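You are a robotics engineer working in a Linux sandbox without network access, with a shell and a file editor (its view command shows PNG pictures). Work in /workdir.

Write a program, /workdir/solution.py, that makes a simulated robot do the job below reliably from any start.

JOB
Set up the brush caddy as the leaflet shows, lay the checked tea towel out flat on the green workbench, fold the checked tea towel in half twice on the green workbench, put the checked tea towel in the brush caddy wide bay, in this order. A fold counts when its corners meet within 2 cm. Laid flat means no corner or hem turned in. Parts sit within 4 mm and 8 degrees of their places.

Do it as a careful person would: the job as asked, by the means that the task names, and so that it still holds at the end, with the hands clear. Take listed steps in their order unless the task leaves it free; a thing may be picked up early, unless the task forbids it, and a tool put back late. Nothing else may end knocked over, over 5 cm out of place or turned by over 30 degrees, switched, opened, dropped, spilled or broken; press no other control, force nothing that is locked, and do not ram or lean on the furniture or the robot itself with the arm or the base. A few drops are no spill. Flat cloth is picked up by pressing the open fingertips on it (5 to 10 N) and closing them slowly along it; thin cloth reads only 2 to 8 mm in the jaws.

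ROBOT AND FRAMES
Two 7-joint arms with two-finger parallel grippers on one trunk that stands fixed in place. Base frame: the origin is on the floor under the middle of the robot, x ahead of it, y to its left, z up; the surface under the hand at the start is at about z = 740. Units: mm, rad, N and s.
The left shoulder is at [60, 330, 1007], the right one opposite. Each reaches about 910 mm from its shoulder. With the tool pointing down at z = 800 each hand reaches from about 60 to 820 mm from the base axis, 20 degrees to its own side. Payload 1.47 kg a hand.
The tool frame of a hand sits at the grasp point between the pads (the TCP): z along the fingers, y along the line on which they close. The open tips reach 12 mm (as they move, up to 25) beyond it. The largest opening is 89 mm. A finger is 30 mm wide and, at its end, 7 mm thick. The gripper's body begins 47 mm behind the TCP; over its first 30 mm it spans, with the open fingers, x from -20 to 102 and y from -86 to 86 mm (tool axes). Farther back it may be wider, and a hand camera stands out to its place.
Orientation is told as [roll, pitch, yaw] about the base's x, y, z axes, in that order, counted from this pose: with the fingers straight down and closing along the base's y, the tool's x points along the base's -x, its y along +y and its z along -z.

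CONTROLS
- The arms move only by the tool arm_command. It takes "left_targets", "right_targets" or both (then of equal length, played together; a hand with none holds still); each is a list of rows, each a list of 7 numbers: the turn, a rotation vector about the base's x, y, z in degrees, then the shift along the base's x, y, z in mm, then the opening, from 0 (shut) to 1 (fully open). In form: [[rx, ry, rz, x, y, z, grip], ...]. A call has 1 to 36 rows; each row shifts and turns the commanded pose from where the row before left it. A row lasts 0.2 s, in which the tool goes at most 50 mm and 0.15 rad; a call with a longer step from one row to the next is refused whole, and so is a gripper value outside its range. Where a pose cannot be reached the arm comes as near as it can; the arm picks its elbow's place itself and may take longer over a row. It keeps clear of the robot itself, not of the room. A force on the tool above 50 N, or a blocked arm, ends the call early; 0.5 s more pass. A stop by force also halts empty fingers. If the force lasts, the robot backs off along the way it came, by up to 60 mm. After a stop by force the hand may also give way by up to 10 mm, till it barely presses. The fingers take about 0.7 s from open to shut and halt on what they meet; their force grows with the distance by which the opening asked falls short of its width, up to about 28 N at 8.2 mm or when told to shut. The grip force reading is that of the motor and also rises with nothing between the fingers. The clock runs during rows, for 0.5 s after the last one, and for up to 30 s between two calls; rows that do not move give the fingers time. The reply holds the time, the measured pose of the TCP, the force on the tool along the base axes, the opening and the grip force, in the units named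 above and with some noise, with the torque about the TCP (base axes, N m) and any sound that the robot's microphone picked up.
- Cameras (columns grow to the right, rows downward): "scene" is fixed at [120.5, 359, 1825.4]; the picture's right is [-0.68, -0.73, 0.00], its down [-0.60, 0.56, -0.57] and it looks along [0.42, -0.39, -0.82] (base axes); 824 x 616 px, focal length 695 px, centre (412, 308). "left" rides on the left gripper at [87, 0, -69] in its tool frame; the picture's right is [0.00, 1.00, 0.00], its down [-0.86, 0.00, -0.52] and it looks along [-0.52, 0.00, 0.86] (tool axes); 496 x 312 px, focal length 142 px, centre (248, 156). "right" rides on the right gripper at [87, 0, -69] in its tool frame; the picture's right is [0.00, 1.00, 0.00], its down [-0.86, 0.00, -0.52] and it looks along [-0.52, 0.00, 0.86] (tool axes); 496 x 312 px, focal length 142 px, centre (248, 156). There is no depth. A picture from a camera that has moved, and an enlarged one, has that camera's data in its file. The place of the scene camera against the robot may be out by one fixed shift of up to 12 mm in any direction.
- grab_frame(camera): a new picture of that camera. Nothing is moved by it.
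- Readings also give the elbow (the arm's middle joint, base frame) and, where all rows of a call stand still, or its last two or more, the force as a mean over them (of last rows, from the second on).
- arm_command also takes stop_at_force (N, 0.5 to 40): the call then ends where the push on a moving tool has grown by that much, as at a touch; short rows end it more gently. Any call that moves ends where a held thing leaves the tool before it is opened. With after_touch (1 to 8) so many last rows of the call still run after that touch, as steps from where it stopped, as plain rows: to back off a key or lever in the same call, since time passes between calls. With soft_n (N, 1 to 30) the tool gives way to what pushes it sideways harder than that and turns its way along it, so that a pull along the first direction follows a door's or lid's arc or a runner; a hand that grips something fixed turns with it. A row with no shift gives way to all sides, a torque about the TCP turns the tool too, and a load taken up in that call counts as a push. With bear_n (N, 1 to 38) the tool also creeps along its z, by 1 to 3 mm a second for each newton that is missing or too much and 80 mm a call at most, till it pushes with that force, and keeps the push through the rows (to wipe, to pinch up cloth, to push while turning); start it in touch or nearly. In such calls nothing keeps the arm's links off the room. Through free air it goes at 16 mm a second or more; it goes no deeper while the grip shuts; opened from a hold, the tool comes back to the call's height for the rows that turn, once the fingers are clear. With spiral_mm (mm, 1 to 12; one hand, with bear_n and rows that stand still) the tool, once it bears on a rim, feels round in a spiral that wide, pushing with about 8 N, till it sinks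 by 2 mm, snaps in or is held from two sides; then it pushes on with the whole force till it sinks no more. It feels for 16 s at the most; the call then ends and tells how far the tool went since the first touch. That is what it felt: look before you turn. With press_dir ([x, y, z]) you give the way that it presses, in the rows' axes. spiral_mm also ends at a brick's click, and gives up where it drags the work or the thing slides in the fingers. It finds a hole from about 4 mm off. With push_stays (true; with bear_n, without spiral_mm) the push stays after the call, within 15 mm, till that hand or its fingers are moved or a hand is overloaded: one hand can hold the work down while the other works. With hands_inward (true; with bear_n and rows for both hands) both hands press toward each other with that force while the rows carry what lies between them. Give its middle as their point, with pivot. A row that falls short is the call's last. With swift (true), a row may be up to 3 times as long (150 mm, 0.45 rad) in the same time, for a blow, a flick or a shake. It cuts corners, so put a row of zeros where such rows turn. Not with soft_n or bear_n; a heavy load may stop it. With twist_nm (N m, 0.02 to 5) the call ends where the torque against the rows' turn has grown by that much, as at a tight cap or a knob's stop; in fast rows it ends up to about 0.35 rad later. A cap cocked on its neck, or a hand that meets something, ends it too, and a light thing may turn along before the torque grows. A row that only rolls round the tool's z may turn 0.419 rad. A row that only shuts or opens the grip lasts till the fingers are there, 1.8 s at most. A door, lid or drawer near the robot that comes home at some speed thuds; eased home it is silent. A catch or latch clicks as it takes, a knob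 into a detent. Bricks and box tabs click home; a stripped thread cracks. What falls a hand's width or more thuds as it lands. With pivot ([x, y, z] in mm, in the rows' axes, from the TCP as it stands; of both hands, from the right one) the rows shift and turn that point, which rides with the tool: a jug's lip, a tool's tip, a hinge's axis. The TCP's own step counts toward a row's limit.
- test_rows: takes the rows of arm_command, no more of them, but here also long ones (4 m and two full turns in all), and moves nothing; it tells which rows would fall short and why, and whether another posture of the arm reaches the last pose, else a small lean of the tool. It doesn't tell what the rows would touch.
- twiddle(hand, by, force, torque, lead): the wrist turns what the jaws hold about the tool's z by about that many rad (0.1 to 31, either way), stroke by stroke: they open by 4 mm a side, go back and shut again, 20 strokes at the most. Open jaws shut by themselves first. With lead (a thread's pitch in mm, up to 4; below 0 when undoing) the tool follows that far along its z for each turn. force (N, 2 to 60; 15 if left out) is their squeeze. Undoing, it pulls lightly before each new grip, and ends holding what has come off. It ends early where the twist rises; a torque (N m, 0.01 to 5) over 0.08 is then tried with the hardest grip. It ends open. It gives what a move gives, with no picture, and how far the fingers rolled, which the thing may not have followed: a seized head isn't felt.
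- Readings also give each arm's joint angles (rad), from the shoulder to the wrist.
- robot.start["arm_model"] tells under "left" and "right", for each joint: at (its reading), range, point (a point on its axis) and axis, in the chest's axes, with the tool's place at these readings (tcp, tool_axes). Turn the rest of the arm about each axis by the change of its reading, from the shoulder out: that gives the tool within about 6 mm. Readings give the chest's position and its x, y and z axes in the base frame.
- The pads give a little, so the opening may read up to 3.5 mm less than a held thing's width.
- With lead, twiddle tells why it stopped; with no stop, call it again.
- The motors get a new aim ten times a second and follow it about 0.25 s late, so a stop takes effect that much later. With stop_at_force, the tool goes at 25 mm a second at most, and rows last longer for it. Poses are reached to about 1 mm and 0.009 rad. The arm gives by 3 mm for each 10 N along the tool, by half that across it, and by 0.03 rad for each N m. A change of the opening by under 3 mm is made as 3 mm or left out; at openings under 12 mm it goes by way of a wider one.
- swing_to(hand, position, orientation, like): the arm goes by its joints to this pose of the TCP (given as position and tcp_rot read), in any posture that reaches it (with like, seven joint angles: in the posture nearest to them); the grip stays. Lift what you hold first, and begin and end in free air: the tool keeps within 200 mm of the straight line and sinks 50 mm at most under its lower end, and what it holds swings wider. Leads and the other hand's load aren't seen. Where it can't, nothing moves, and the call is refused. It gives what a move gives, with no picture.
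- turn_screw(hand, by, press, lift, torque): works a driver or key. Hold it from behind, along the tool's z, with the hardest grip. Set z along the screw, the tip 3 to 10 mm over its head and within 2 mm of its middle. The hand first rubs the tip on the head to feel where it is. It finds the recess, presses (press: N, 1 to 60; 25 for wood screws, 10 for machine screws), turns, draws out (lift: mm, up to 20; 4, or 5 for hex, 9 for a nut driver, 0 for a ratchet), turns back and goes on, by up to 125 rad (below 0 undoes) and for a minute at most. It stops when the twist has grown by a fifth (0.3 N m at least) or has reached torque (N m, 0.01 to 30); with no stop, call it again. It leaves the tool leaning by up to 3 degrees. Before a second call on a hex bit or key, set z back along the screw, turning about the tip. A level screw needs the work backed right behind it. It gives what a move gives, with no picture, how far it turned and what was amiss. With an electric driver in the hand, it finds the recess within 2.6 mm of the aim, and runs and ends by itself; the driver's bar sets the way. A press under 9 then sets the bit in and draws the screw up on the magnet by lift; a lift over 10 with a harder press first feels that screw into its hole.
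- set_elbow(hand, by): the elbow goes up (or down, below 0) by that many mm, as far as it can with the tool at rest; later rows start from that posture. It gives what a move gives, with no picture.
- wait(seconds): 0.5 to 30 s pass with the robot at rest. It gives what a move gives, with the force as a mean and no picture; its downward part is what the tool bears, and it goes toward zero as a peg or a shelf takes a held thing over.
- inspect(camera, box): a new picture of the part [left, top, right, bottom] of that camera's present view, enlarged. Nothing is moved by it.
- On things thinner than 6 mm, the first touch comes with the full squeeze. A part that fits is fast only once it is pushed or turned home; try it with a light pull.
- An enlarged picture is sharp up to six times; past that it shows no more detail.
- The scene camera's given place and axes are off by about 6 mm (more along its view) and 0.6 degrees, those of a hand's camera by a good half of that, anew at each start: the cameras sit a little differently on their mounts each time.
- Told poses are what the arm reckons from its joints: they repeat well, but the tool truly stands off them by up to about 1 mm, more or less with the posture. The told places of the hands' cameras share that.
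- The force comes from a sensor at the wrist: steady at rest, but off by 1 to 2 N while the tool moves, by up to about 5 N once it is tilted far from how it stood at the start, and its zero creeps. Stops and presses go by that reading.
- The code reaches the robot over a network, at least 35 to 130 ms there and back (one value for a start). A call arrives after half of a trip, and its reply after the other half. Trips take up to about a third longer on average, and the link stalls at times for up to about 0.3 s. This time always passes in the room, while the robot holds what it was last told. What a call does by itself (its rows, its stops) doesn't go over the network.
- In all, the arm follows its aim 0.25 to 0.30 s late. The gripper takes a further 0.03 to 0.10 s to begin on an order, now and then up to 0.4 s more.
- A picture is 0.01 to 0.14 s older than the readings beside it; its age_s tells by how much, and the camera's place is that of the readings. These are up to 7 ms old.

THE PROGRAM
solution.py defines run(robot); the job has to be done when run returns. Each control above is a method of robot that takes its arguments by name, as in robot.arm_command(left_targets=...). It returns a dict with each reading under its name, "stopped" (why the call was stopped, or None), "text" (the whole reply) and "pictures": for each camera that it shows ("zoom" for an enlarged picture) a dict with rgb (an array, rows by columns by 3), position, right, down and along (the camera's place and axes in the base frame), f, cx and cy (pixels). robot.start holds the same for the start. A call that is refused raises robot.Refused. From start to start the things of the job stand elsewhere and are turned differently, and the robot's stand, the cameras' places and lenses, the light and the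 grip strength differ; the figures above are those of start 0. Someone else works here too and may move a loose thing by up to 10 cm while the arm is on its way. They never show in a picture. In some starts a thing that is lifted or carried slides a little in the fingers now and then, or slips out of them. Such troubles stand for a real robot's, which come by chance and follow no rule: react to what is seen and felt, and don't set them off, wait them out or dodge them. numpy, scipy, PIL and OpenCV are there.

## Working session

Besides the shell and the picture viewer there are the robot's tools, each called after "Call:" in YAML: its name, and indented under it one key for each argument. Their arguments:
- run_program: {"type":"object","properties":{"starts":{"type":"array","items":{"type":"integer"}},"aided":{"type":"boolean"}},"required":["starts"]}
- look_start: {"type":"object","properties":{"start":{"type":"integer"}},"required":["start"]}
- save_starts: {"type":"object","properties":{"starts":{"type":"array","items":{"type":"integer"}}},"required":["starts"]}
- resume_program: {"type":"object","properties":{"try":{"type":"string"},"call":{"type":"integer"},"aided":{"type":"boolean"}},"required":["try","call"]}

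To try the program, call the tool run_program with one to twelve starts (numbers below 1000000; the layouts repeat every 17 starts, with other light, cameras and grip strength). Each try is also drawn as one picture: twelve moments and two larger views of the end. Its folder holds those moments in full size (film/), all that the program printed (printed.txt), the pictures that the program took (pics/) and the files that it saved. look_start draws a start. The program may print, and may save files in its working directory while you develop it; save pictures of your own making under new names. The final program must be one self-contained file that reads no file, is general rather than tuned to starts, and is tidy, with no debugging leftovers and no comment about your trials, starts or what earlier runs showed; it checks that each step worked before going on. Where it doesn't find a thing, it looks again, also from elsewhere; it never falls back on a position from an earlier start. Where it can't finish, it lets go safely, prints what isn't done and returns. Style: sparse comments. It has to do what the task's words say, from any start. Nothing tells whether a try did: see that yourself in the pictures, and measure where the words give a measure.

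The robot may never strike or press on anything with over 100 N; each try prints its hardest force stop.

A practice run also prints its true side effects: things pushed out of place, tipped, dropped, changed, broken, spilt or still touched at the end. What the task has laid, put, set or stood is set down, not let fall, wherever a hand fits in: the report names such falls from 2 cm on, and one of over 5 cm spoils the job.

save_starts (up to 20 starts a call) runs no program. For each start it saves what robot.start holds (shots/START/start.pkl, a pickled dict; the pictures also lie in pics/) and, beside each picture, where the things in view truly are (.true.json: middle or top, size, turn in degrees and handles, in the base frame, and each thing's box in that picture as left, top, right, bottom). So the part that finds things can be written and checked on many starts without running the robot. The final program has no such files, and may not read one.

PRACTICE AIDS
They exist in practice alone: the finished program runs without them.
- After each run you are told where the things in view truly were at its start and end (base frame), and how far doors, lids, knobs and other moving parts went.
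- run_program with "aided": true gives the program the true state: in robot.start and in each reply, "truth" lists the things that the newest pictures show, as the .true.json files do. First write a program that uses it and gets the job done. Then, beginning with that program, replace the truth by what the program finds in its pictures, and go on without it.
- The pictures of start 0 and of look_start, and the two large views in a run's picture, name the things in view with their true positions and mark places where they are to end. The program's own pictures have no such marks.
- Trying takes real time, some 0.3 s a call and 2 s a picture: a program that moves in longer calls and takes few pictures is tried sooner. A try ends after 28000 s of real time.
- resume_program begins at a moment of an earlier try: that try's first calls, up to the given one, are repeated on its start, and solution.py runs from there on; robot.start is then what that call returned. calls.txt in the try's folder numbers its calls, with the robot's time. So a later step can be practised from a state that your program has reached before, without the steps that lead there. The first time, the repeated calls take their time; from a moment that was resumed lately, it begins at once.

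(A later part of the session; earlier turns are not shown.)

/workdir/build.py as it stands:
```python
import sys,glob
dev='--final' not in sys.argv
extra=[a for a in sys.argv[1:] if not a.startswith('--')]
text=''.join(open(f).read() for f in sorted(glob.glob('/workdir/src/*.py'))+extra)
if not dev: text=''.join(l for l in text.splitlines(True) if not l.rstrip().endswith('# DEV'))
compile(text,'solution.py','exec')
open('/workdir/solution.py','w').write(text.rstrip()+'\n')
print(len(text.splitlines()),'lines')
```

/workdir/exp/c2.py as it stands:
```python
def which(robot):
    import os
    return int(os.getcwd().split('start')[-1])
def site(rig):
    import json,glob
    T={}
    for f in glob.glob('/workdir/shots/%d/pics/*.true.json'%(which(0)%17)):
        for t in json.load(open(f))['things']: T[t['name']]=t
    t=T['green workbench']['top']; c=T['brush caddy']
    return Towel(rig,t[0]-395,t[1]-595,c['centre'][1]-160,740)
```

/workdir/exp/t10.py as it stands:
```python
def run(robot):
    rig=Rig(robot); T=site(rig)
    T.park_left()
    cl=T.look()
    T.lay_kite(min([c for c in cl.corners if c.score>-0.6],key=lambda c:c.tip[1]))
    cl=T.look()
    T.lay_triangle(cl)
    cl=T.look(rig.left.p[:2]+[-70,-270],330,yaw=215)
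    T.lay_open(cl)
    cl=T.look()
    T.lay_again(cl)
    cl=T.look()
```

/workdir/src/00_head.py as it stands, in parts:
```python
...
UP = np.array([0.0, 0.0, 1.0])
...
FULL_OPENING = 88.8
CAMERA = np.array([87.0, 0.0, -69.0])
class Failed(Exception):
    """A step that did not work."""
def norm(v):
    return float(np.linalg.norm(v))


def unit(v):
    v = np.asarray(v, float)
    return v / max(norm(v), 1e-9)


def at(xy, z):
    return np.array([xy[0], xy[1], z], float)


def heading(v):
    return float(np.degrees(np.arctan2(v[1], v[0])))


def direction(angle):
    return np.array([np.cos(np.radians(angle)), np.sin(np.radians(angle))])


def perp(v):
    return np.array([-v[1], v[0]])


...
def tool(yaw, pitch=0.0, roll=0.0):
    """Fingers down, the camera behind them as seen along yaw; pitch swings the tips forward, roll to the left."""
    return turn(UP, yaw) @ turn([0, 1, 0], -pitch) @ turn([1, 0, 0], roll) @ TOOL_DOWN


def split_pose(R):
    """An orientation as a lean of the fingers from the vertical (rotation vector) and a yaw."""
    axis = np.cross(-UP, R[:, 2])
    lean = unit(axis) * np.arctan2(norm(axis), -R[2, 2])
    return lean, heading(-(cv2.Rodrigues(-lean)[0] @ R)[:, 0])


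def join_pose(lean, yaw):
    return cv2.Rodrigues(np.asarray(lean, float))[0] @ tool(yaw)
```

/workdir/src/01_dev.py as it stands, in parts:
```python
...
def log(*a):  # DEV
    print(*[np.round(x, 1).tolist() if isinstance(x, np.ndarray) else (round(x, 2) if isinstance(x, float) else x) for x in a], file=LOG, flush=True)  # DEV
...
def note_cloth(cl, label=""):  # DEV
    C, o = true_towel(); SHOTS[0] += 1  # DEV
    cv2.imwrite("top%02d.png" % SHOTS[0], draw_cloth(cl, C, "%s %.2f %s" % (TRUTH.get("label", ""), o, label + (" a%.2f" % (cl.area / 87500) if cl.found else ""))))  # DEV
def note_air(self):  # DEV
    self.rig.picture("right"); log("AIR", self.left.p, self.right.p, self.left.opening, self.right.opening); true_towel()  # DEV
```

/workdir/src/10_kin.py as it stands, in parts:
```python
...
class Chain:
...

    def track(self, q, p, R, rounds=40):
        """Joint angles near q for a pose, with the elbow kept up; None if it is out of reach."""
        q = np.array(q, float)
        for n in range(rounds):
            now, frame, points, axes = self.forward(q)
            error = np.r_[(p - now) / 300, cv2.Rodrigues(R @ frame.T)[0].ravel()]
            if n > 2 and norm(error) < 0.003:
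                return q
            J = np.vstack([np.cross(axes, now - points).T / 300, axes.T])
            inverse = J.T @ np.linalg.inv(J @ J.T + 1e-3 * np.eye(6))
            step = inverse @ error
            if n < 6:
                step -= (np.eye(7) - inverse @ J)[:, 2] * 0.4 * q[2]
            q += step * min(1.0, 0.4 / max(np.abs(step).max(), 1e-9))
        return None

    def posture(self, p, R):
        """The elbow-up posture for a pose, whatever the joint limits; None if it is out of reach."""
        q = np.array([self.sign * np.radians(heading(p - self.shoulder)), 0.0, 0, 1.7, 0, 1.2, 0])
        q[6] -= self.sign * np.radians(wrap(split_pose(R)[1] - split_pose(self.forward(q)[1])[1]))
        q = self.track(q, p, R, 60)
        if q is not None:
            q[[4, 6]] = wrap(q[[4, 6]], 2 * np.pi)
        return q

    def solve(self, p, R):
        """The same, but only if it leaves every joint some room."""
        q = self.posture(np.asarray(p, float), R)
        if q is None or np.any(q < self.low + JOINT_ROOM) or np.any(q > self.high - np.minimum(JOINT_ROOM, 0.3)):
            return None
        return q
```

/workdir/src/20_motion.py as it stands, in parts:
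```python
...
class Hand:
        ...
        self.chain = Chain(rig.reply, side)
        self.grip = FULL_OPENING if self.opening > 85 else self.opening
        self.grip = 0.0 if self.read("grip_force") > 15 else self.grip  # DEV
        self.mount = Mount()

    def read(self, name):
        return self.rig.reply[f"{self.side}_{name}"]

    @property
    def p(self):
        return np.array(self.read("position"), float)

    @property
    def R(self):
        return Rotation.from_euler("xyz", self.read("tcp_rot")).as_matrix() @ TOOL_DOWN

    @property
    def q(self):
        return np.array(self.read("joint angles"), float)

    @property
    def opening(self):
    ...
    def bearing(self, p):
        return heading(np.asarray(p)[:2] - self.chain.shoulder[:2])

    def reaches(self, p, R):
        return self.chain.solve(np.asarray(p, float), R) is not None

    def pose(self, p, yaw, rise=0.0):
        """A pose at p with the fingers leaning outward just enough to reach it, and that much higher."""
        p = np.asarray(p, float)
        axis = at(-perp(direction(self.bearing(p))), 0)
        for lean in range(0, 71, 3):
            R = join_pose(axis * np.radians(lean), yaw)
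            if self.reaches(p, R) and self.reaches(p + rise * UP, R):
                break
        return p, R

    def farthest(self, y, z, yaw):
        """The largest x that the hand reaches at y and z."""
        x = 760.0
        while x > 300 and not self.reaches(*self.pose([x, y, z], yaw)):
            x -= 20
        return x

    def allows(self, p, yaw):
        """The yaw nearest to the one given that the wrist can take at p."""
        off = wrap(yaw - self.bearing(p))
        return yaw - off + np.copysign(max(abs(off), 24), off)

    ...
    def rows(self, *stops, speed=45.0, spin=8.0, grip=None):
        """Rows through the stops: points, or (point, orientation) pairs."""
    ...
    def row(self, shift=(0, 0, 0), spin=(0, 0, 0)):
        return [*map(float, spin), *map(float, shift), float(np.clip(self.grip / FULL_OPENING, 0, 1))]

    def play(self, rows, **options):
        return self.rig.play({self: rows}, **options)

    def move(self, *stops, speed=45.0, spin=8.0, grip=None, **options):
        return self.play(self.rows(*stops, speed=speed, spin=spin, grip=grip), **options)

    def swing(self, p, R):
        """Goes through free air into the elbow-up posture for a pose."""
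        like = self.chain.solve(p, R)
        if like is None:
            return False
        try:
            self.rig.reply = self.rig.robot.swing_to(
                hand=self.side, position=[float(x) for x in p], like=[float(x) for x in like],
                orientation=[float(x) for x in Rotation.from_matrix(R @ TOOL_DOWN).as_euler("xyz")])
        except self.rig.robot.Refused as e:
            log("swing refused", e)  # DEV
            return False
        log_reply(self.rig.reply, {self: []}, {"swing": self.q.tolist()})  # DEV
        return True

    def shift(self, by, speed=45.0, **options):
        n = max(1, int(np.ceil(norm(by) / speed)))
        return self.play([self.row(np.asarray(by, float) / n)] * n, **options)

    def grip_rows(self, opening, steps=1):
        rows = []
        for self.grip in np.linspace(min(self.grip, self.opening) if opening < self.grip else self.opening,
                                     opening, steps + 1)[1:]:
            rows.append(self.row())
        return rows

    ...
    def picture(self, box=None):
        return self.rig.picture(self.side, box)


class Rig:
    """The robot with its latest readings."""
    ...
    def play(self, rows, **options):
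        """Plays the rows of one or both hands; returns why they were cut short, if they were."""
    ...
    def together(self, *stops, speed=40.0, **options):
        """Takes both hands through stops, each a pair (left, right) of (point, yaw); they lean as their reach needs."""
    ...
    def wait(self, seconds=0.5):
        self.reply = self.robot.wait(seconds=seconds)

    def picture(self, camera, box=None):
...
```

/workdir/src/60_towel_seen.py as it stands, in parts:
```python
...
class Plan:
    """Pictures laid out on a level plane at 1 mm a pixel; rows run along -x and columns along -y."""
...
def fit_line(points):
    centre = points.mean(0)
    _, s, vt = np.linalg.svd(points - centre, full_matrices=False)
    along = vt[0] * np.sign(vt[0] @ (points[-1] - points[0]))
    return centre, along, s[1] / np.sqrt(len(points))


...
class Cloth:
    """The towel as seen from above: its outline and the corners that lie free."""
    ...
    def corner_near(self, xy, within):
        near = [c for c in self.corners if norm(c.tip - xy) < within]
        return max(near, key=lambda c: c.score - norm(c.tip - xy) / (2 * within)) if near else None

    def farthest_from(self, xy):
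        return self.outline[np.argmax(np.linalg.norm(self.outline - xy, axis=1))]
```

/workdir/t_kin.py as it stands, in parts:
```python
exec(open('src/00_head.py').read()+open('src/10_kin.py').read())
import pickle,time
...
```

View /workdir/tmp/a.png

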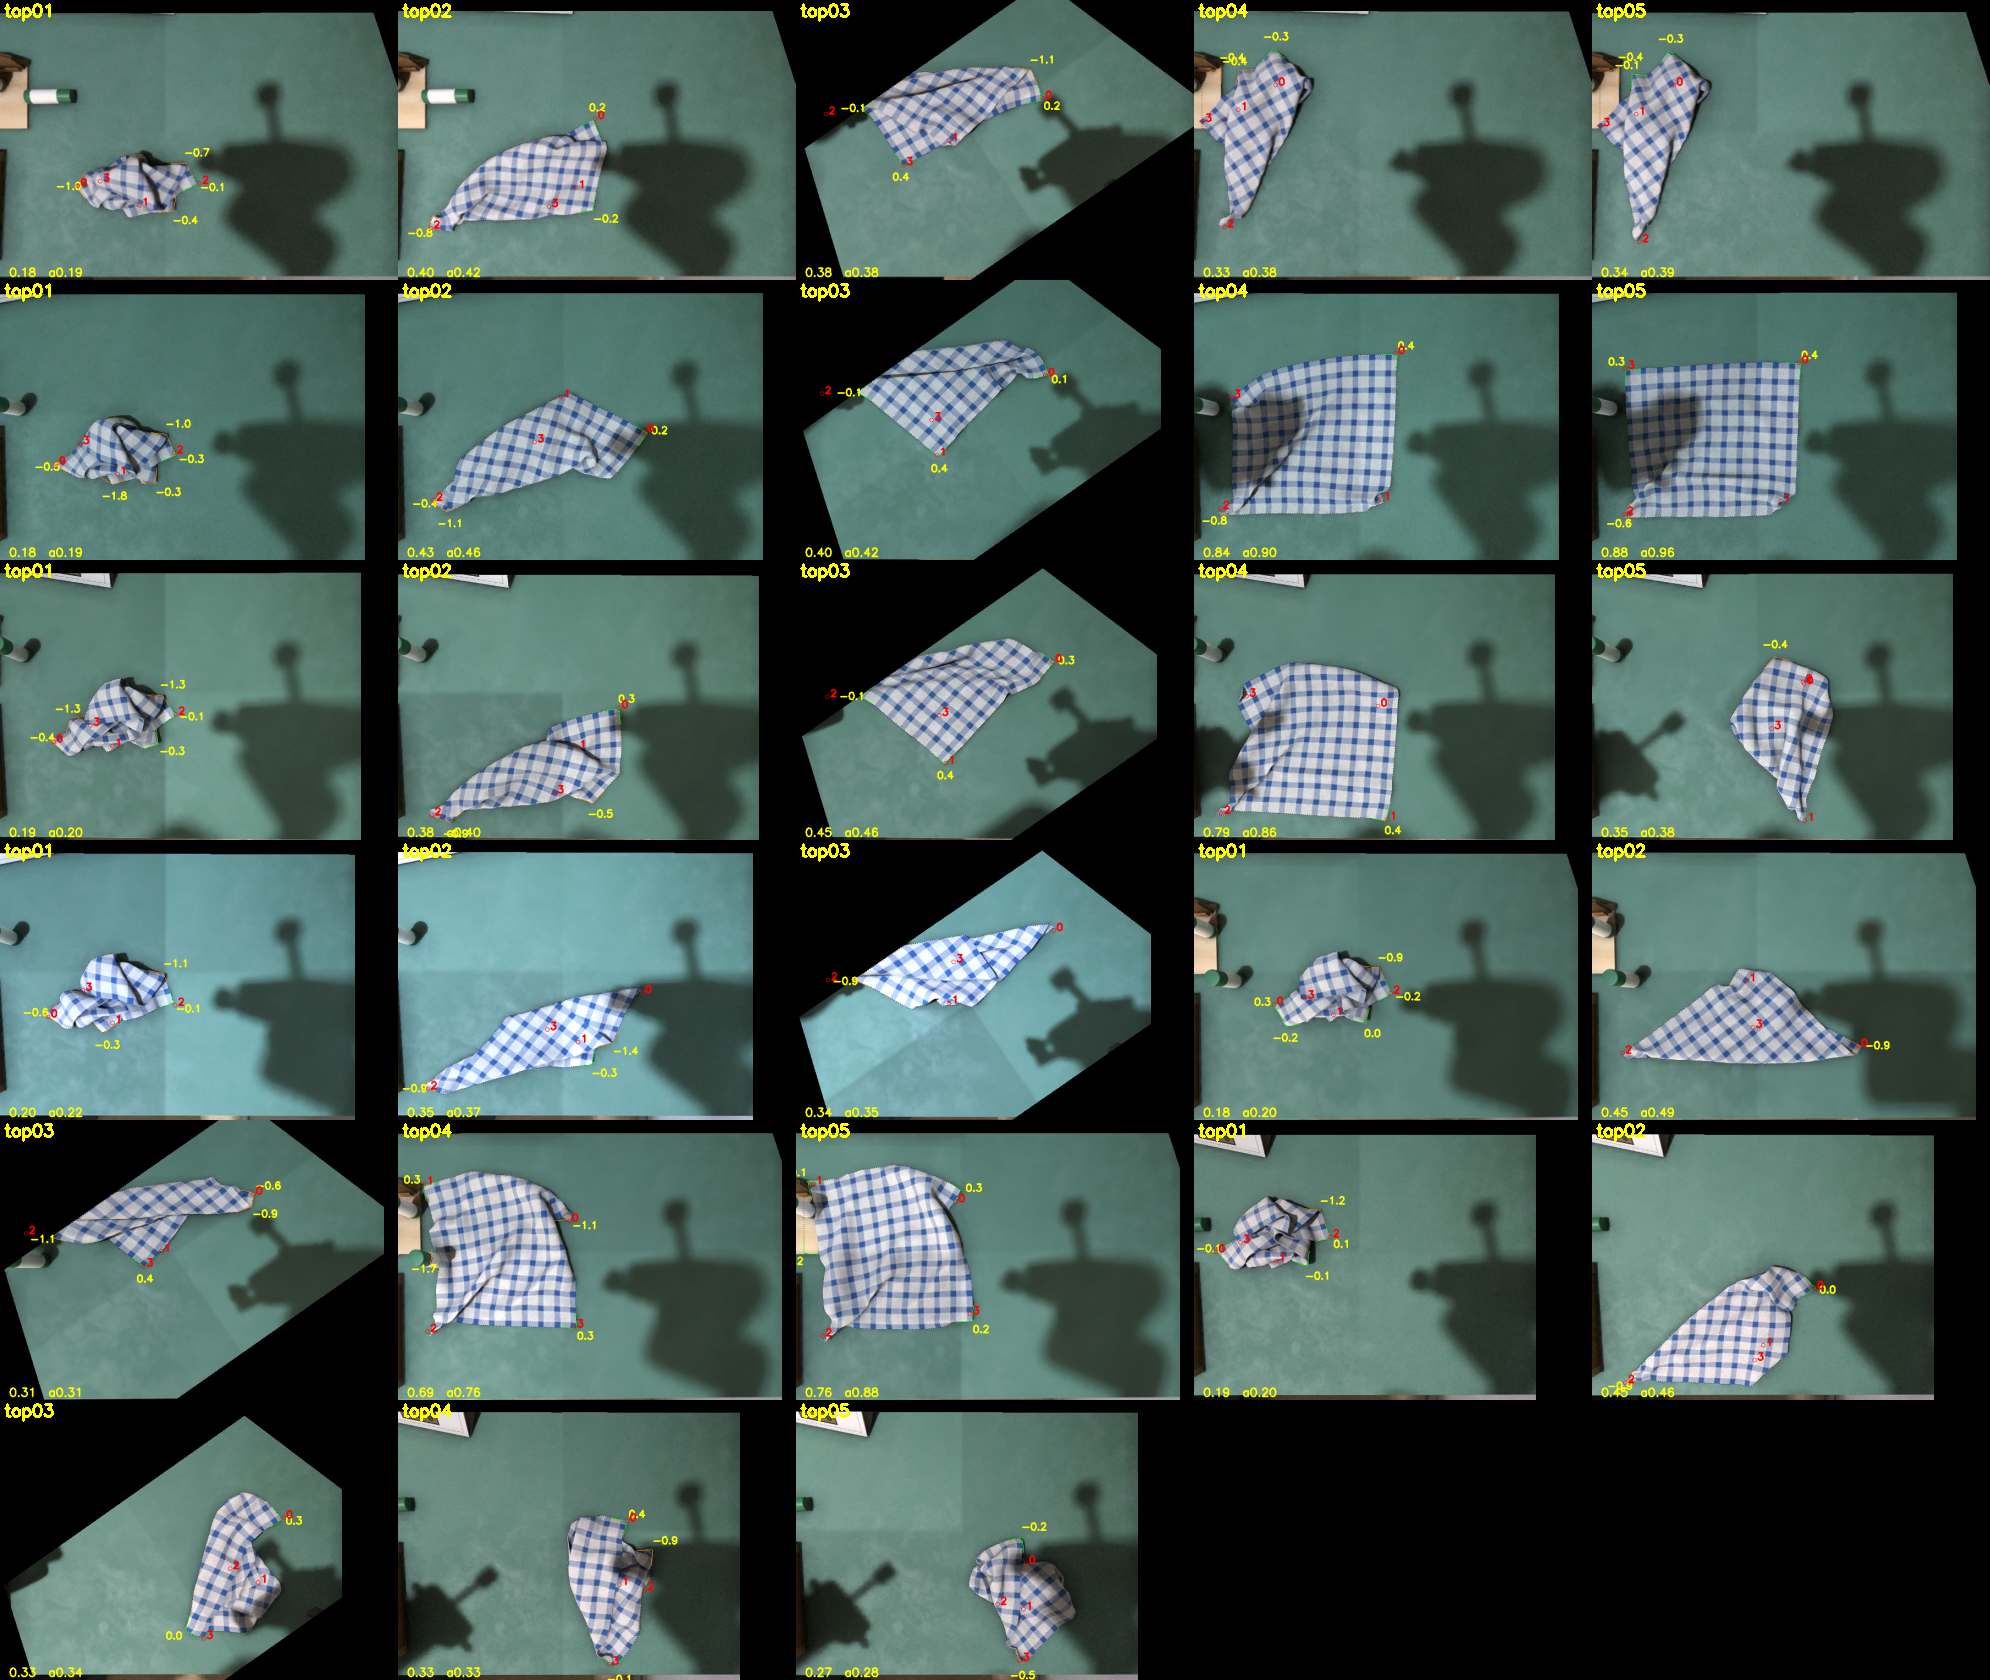

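```bash
cd /workdir; for s in 14 12; do echo; grep '^   \.' runs/021_start$s/log.txt | grep -E ' r [0-9]+ ' | sed -E 's/ F \[.*hand out of reach[^(]*/ /; s/ F \[.*//; s/rt[0-9]+ //' | cut -c5-130 | head -$((s==14?22:48)) | awk '!/ r (1|9) /' ; done; grep -h "passed its" runs/021_start1/log.txt | cut -c1-120,250-500
```

```text
 8.0 r 0 [443.2, -656.6, 1123.6] y180 l13 j3 -0.1
 13.3 r 13 [598.7, -585.8, 777.5] y-119 l0 j3 0.1
 23.6 r 23 [454.6, -745.7, 1174.4] y110 l18 j3 -0.2
 34.6 r 18 [352.3, -431.3, 770.4] y110 l0 j3 -0.1
 38.4 r 6 [352.7, -431.3, 766.8] y110 l0 j3 -0.1
 39.6 r 3 [352.1, -431.6, 865.9] y110 l0 j3 -0.1
 43.2 r 11 [443.4, -655.8, 1122.5] y180 l13 j3 -0.6
 46.7 r 12 [522.5, -694.0, 776.3] y125 l0 j3 -0.5
 62.6 r 2 [448.9, -729.4, 1035.5] y90 l0 j3 -0.8
 67.2 r 5 [448.7, -829.8, 1035.3] y90 l0 j3 -0.7

 9.4 r 25 [343.5, -431.2, 1123.0] y180 l13 j3 -0.1
 13.5 r 14 [429.9, -469.4, 774.5] y-107 l0 j3 -0.5
 22.6 r 22 [415.9, -517.8, 1176.1] y110 l1 j3 -0.2
 30.9 r 18 [315.2, -205.4, 770.5] y110 l0 j3 0.4
 34.6 r 6 [315.8, -205.3, 765.5] y110 l1 j3 0.4
 35.8 r 3 [315.2, -205.6, 863.6] y110 l0 j3 0.3
 39.4 r 11 [343.7, -430.0, 1122.4] y180 l13 j3 -0.4
 43.6 r 16 [352.1, -547.4, 775.4] y96 l1 j3 -0.6
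 73.5 r 5 [409.0, -582.9, 1038.4] y90 l0 j3 -0.5
 82.0 r 16 [575.6, -560.1, 781.5] y101 l0 j3 -0.4
 83.4 r 2 [574.2, -559.9, 769.5] y101 l0 j3 -0.4
 86.0 r 6 [574.4, -559.9, 767.3] y102 l0 j3 -0.4
 87.3 r 3 [574.4, -560.2, 867.1] y102 l0 j3 -0.4
 92.0 r 16 [374.1, -503.9, 983.8] y-145 l13 j3 -0.5
 102.5 r 11 [418.9, -420.7, 1056.4] y-115 l0 j3 -0.3
 103.6 r 2 [419.1, -420.7, 1056.3] y-115 l0 j3 -0.3
 105.7 r 5 [419.1, -449.3, 1056.2] y-115 l0 j3 -0.3
 116.9 r 25 [340.4, -438.8, 810.5] y-124 l52 j3 -1.3 (row 23: the arm can't take that pose from this posture; short by 10.0 mm
 117.7 r 3 [341.1, -439.0, 807.3] y-124 l52 j3 -1.3 (row 1: the arm would meet the robot's body; short by 14.0 mm and 0.0 rad)
 118.5 r 6 [341.1, -439.0, 807.3] y-124 l52 j3 -1.3 (row 1: the arm would meet the robot's body; short by 0.0 mm and 0.0 rad)
 119.3 r 8 [341.2, -440.4, 821.8] y-124 l52 j3 -1.2 (row 1: the arm would meet the robot's body; short by 5.0 mm and 0.0 rad)
 128.9 r 2 [341.2, -440.2, 821.7] y-124 l52 j3 -1.2 (row 1: the arm would meet the robot's body; short by 39.0 mm and 0.0 rad)
 129.6 r 4 [341.2, -440.2, 821.7] y-124 l52 j3 -1.2 (row 1: the arm would meet the robot's body; short by 45.0 mm and 0.0 rad)
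 133.7 r 0 [343.8, -429.9, 1122.6] y-180 l13 j3 -0.0
 138.2 r 11 [340.1, -437.8, 775.8] y-135 l0 j3 -0.2
 154.6 r 2 [419.5, -419.9, 1060.5] y-115 l0 j3 -0.2
 156.6 r 5 [419.6, -444.4, 1060.0] y-115 l0 j3 -0.2
   . 157.4 rt438 l 12 [324.3, -245.3, 889.0] y162 l5 j3 -0.2 F [-1.6, 0.1, -1.4] g 37.2 0.2  left hand out of reach, app the hardest at 57 N | stopped in row 11 (right hand): the force on the tool passed its limit at 57 N (the readings are from after the stop); th
```

```bash
cd /workdir; grep -E 'PINCH' runs/021_start1/log.txt | cut -c1-80; python3 - <<'E'
s=open('src/10_kin.py').read()
s=s.replace('''    def track(self, q, p, R, rounds=40):
        """Joint angles near q for a pose, with the elbow kept up; None if it is out of reach."""''','''    def track(self, q, p, R, rounds=40, swivel=0.0):
        """Joint angles near q for a pose, with the elbow kept up; None if it is out of reach."""''')
s=s.replace("* 0.4 * q[2]","* 0.4 * (q[2] - swivel)")
s=s.replace("def posture(self, p, R):","def posture(self, p, R, swivel=0.0):").replace("q = self.track(q, p, R, 60)","q = self.track(q, p, R, 60, swivel)")
s=s.replace("def solve(self, p, R):","def solve(self, p, R, swivel=0.0):").replace("self.posture(np.asarray(p, float), R)","self.posture(np.asarray(p, float), R, swivel)")
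open('src/10_kin.py','w').write(s)
s=open('src/20_motion.py').read()
old=s[s.index("    def pose(self"):s.index("    def farthest(self")]
new='''    def pose(self, p, yaw, rise=0.0):
        """A pose at p with the fingers leaning just enough to reach it, and that much higher."""
        p = np.asarray(p, float)
        axis = at(-perp(direction(self.bearing(p))), 0)
        far = norm(p[:2] - self.chain.shoulder[:2]) > 450
        for lean in range(0, 67, 3) if far else range(0, -31, -3):
            R = join_pose(axis * np.radians(lean), yaw)
            if self.reaches(p, R) and (not rise or self.reaches(p + rise * UP, R)):
                break
        return p, R

'''
s=s.replace(old,new)
s=s.replace('''    def swing(self, p, R):
        """Goes through free air into the elbow-up posture for a pose."""
        like = self.chain.solve(p, R)
''','''    def swing(self, p, R, swivel=0.0):
        """Goes through free air into the elbow-up posture for a pose."""
        like = self.chain.solve(p, R, swivel)
        like = self.chain.solve(p, R) if like is None else like
''')
open('src/20_motion.py','w').write(s)
E
cat > src/70_towel.py <<'E'
# ---------------------------------------------------------------- handling the towel

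INSET = 21


class Towel:
    """Works in the free part of the bench, between the caddy and the right wall."""

    def __init__(self, rig, front, wall, caddy_end, top):
        self.rig, self.left, self.right = rig, rig.left, rig.right
        self.front, self.wall, self.side, self.top = front, wall, caddy_end, top
        self.home = np.array([max(front + 35, 310), min(caddy_end - 55, -300)])
        self.low = top + 26

    def look(self, xy=None, height=470, yaw=180):
        hand = self.right
        centre = self.home + [150, -220] if xy is None else xy
        R = tool(yaw, -13)
        p = at(centre, self.top + height) - R @ CAMERA
        if hand.p[2] < self.top + 160:
            hand.move(hand.pose(at(hand.p, self.top + 160), hand.yaw))
        hand.move((p, R), grip=FULL_OPENING)
        views = [hand.picture([u, v, u + 149, v + 94]) for u in (100, 247) for v in (0, 90)]
        plan = Plan(views, (self.front - 10, self.wall + 15), (self.home[0] + 440, self.side + 10), self.top + 2)
        cloth = Cloth(plan, (plan.xy[..., 0] > self.front + 3) & (plan.xy[..., 1] < self.side - 3))
        note_cloth(cloth)  # DEV
        return cloth

    def pinch(self, hand, xy, yaw, opening=40):
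        """Gathers a ridge of cloth between the fingertips, which stay level."""
        yaw = hand.allows(xy, yaw)
        for pitch in sorted(range(-45, 46, 3), key=abs):
            R = tool(yaw, pitch)
            if hand.reaches(at(xy, self.low - 6), R) and hand.reaches(at(xy, self.low + 100), R):
                break
        above = at(xy, self.low + 100)
        hand.move((above, R), grip=opening)
        if hand is self.right and not -0.1 < hand.q[2] < 0.8:
            hand.swing(above, R, 0.4)
        hand.move(at(xy, self.low + 10))
        if norm(hand.p - at(xy, self.low + 10)) > 6:
            raise Failed("the towel is out of reach")
        hand.shift([0, 0, -20], stop_at_force=2.5)
        hand.play([hand.row()] * 2 + hand.grip_rows(0, 6) + [hand.row()], bear_n=7, press_dir=[0, 0, -1])
        log("PINCH", hand.side, xy, yaw, pitch, hand.opening, hand.p[2])  # DEV
        if hand.opening < 0.5:
            raise Failed("the fingers missed the towel")

    def pinch_corner(self, hand, tip, inward):
        self.pinch(hand, tip + INSET * inward, heading(-inward))

    def release(self, *hands, smooth=False):
        """Sets the pinches down; the opening fingers may smooth them out."""
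        for hand in hands if smooth else ():
            hand.shift([0, 0, self.low - 8 - hand.p[2]], speed=20, stop_at_force=2.5)
            hand.play([hand.row()] + hand.grip_rows(40, 4) + [hand.row()], bear_n=3, press_dir=[0, 0, -1])
        self.rig.play({h: h.grip_rows(40, 1 if smooth else 3) + h.rows(h.p + 20 * UP, h.pose(h.p + 100 * UP, h.yaw))
                       for h in hands})

    def park_left(self):
        hand = self.left
        hand.move(hand.pose(at(hand.p + [40, 60, 0], max(hand.p[2], self.top + 250)), hand.yaw),
                  hand.pose([400, 20, self.top + 320], 110))

    def shake(self, hands, times=3, by=110):
        self.rig.play({h: [h.row([0, 0, by]), h.row([0, 0, -by])] * times + [h.row()] * 3 for h in hands}, swift=True)

    def stretch(self, span, x, z, yaws):
        """Lifts what both hands hold and draws it taut along y; returns the span."""
        left, right, y = self.left, self.right, self.home[1]
        apart = unit(at(right.p - left.p, 0))
        lift = [(h.p + [0, 0, 110] + s * 12 * apart, h.yaw) for h, s in ((left, 1), (right, -1))]
        self.rig.together(lift, ((at((x, y), z), yaws[0]), (at((x, y - span + 40), z), yaws[1])))
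        self.rig.play({left: left.rows(left.pose(left.p, yaws[0], 125)),
                       right: right.rows((right.p, right.pose(right.p - [0, 70, 0], yaws[1], 125)[1]))})
        if not right.shift([0, -110, 0], speed=20, stop_at_force=3):
            raise Failed("the towel slipped out")
        right.shift([0, 8, 0])
        log("SPAN", norm(left.p - right.p))  # DEV
        return norm(left.p - right.p)

    def lay_kite(self, corner):
        """Hangs the towel from one corner and lays it out with that corner where the left hand can take it."""
        hand = self.right
        self.pinch_corner(hand, corner.tip, corner.inward)
        way, end = direction(103), self.home - [0, 10]
        end[0] = np.clip(self.left.chain.shoulder[0] + np.sqrt(max(775 ** 2 - (330 - end[1]) ** 2, 0)), end[0] + 15, 390)
        hand.move(at(hand.p, self.top + 200), hand.pose(at(end - 330 * way, self.top + 440), 105, 125))
        self.shake([hand])
        hand.move(hand.pose(at(end - 420 * way, self.top + 430), 105), hand.pose(at(end - 370 * way, self.top + 385), 105),
                  hand.pose(at(end - 30 * way, self.low + 25), 105), hand.pose(at(end, self.low + 4), 105), speed=40)
        self.release(hand, smooth=True)

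    def lay_triangle(self, cloth):
        """Hangs the kite from its head and a hem near its tail, so that a side corner comes to lie free."""
        left, right = self.left, self.right
        tip, inward = cloth.point(direction(105))
        tail = cloth.farthest_from(tip)
        i = np.argmin(np.linalg.norm(cloth.outline - tail, axis=1))
        p, along, _ = fit_line(cloth.outline[(i + np.arange(60, 90)) % len(cloth.outline)])
        p = p + 14 * perp(along)
        log("KITE", tip, tail, norm(tail - tip), p)  # DEV
        self.pinch(right, p, heading(tip - p))
        self.pinch(left, tip + INSET * inward, float(np.clip(heading(-inward) % 360, 95, 120)))
        x, y = self.home
        span = self.stretch(360, x + 100, self.top + 300, (95, 90))
        self.shake([left, right])
        note_air(self)  # DEV
        room = min(left.farthest(y, self.top + 110, 100) - x, 220)
        swing = np.degrees(np.arcsin((260 - room) / 250))
        stops = []
        for ahead, angle, heights in ((20, 0, (290, 290)), (20 + room / 2, swing * 0.6, (185, 170)), (room, swing, (100, 35))):
            a, flat = np.array([x + ahead, y]), np.sqrt(span ** 2 - (heights[0] - heights[1]) ** 2) - 4
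            stops.append(((at(a, self.top + heights[0]), 92 + angle),
                          (at(a + flat * direction(angle - 90), self.top + heights[1]), 90 + angle)))
        self.rig.together(*stops, speed=40)
        self.release(right)

    def take_side_corner(self):
        a = self.left.p[:2]
        cloth = self.look(a + [-70, -250], 330, 215)
        near = [c for c in cloth.corners if 110 < norm(c.tip - a) < 320 and c.tip[0] < a[0] and c.score > -0.4]
        if not near:
            raise Failed("no corner came free")
        corner = max(near, key=lambda c: c.score - c.tip[0] / 200)
        self.pinch_corner(self.right, corner.tip, corner.inward)

    def take_near_corners(self, cloth):
        for hand, angle in ((self.right, 225), (self.left, 135)):
            self.pinch_corner(hand, *cloth.point(direction(angle)))

    def pair(self, span, ahead, height, yaw):
        x, y = self.home
        return (at((x + ahead, y), self.top + height), 180 - yaw), (at((x + ahead, y - span), self.top + height), 180 + yaw)

    def hang(self):
        span = self.stretch(265, self.home[0] + 110, self.top + 335, (115, 245))
        self.shake([self.left, self.right])
        note_air(self)  # DEV
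        return span

    def lay_toward(self, span):
        """Lays the hanging towel out with the held hem near the robot."""
        room = min(self.left.farthest(self.home[1], self.top + 315, 115) - self.home[0], 300)
        log("ROOM", room)  # DEV
        self.rig.together(self.pair(span, room, 320, 65), self.pair(span, 25, 55, 55), self.pair(span, 0, 32, 50), speed=40)
        self.release(self.right, self.left, smooth=True)
        self.park_left()

    def lay_away(self, span):
        """Lays it out with the free hem near the robot."""
        room = min(self.left.farthest(self.home[1], self.top + 35, 95) - self.home[0], 290)
        log("ROOM", room)  # DEV
        self.rig.together(self.pair(span, 0, 325, 70), self.pair(span, room - 10, 325 - room, 85),
                          self.pair(span, room, 35, 85), speed=40)
        self.release(self.right, self.left)
        self.park_left()

    def fold_across(self, cloth):
        """Lifts the towel by the middles of its side hems and lays both halves down together."""
        far_left, near_left, near_right, far_right = (cloth.point(direction(a))[0] for a in (45, 135, 225, 315))
        middles = (far_left + near_left) / 2, (far_right + near_right) / 2
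        across = unit(middles[1] - middles[0])
        self.pinch(self.right, middles[1] - 18 * across, heading(across))
        self.pinch(self.left, middles[0] + 18 * across, heading(-across))
        span = self.stretch(norm(middles[1] - middles[0]) - 15, self.home[0] + 150, self.top + 200, (90, 270))
        note_air(self)  # DEV
        self.rig.together(self.pair(span, 165, 190, 90), self.pair(span, 15, 45, 90), self.pair(span, 0, 30, 90), speed=30)
        self.release(self.right, self.left)
        self.park_left()

    def fold_along(self, cloth):
        """Lifts the strip by its middle and lays both halves down together."""
        hand = self.right
        centre, size, angle = cv2.minAreaRect(np.float32(cloth.outline))
        centre, along = np.array(centre), direction(angle + 90 * (size[1] > size[0]))
        along *= np.sign(along[1])
        self.pinch(hand, centre, heading(perp(along)))
        hand.move(at(centre, self.top + 120), at(centre - 60 * along, self.top + 205), speed=25)
        self.rig.wait(1)
        note_air(self)  # DEV
        hand.move(at(centre + 90 * along, self.top + 50), at(centre + 110 * along, self.top + 32), speed=30)
        self.release(hand)


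E
python3 - <<'E'
s=open('/workdir/src/20_motion.py').read()
s=s.replace('''    @property
    def q(self):''','''    @property
    def yaw(self):
        return split_pose(self.R)[1]

    @property
    def q(self):''')
open('/workdir/src/20_motion.py','w').write(s)
s=open('/workdir/src/60_towel_seen.py').read()
s=s.replace('''    def farthest_from(''','''    def point(self, way):
        """The tip that lies farthest that way, and the direction from it into the cloth."""
        tip = self.outline[np.argmax(self.outline @ way)]
        corner = self.corner_near(tip, 12)
        if corner and corner.score > -0.4:
            return corner.tip, corner.inward
        return tip, unit(self.plan.xy[self.mask & (np.linalg.norm(self.plan.xy - tip, axis=-1) < 45)].mean(0) - tip)

    def farthest_from(''')
open('/workdir/src/60_towel_seen.py','w').write(s+'\n')
open('/workdir/exp/t10.py','w').write('''def run(robot):
    rig=Rig(robot); T=site(rig)
    T.park_left()
    try:
        cl=T.look()
        T.lay_kite(min([c for c in cl.corners if c.score>-0.6],key=lambda c:c.tip[1]))
        T.lay_triangle(T.look())
        T.take_side_corner()
        T.lay_away(T.hang())
        T.take_near_corners(T.look())
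        T.lay_toward(T.hang())
        T.fold_across(T.look())
        T.fold_along(T.look())
        T.look()
    except Failed as e:
        log("Error",e)
''')
E
python3 build.py exp/c2.py exp/t10.py
```

```text
PINCH right [375.1, -542.7] -108.26 0 4.4 767.0
PINCH right [461.1, -541.9] 121.38 0 1.2 767.0
PINCH left [298.5, -281.6] 112.45 0 2.8 765.0
PINCH right [422.3, -405.2] 165.6 0 0.0 766.0
PINCH right [328.8, -293.6] 173.81 44 38.4 926.9
PINCH left [310.7, -257.5] 162.71 0 0.0 848.9
756 lines
```

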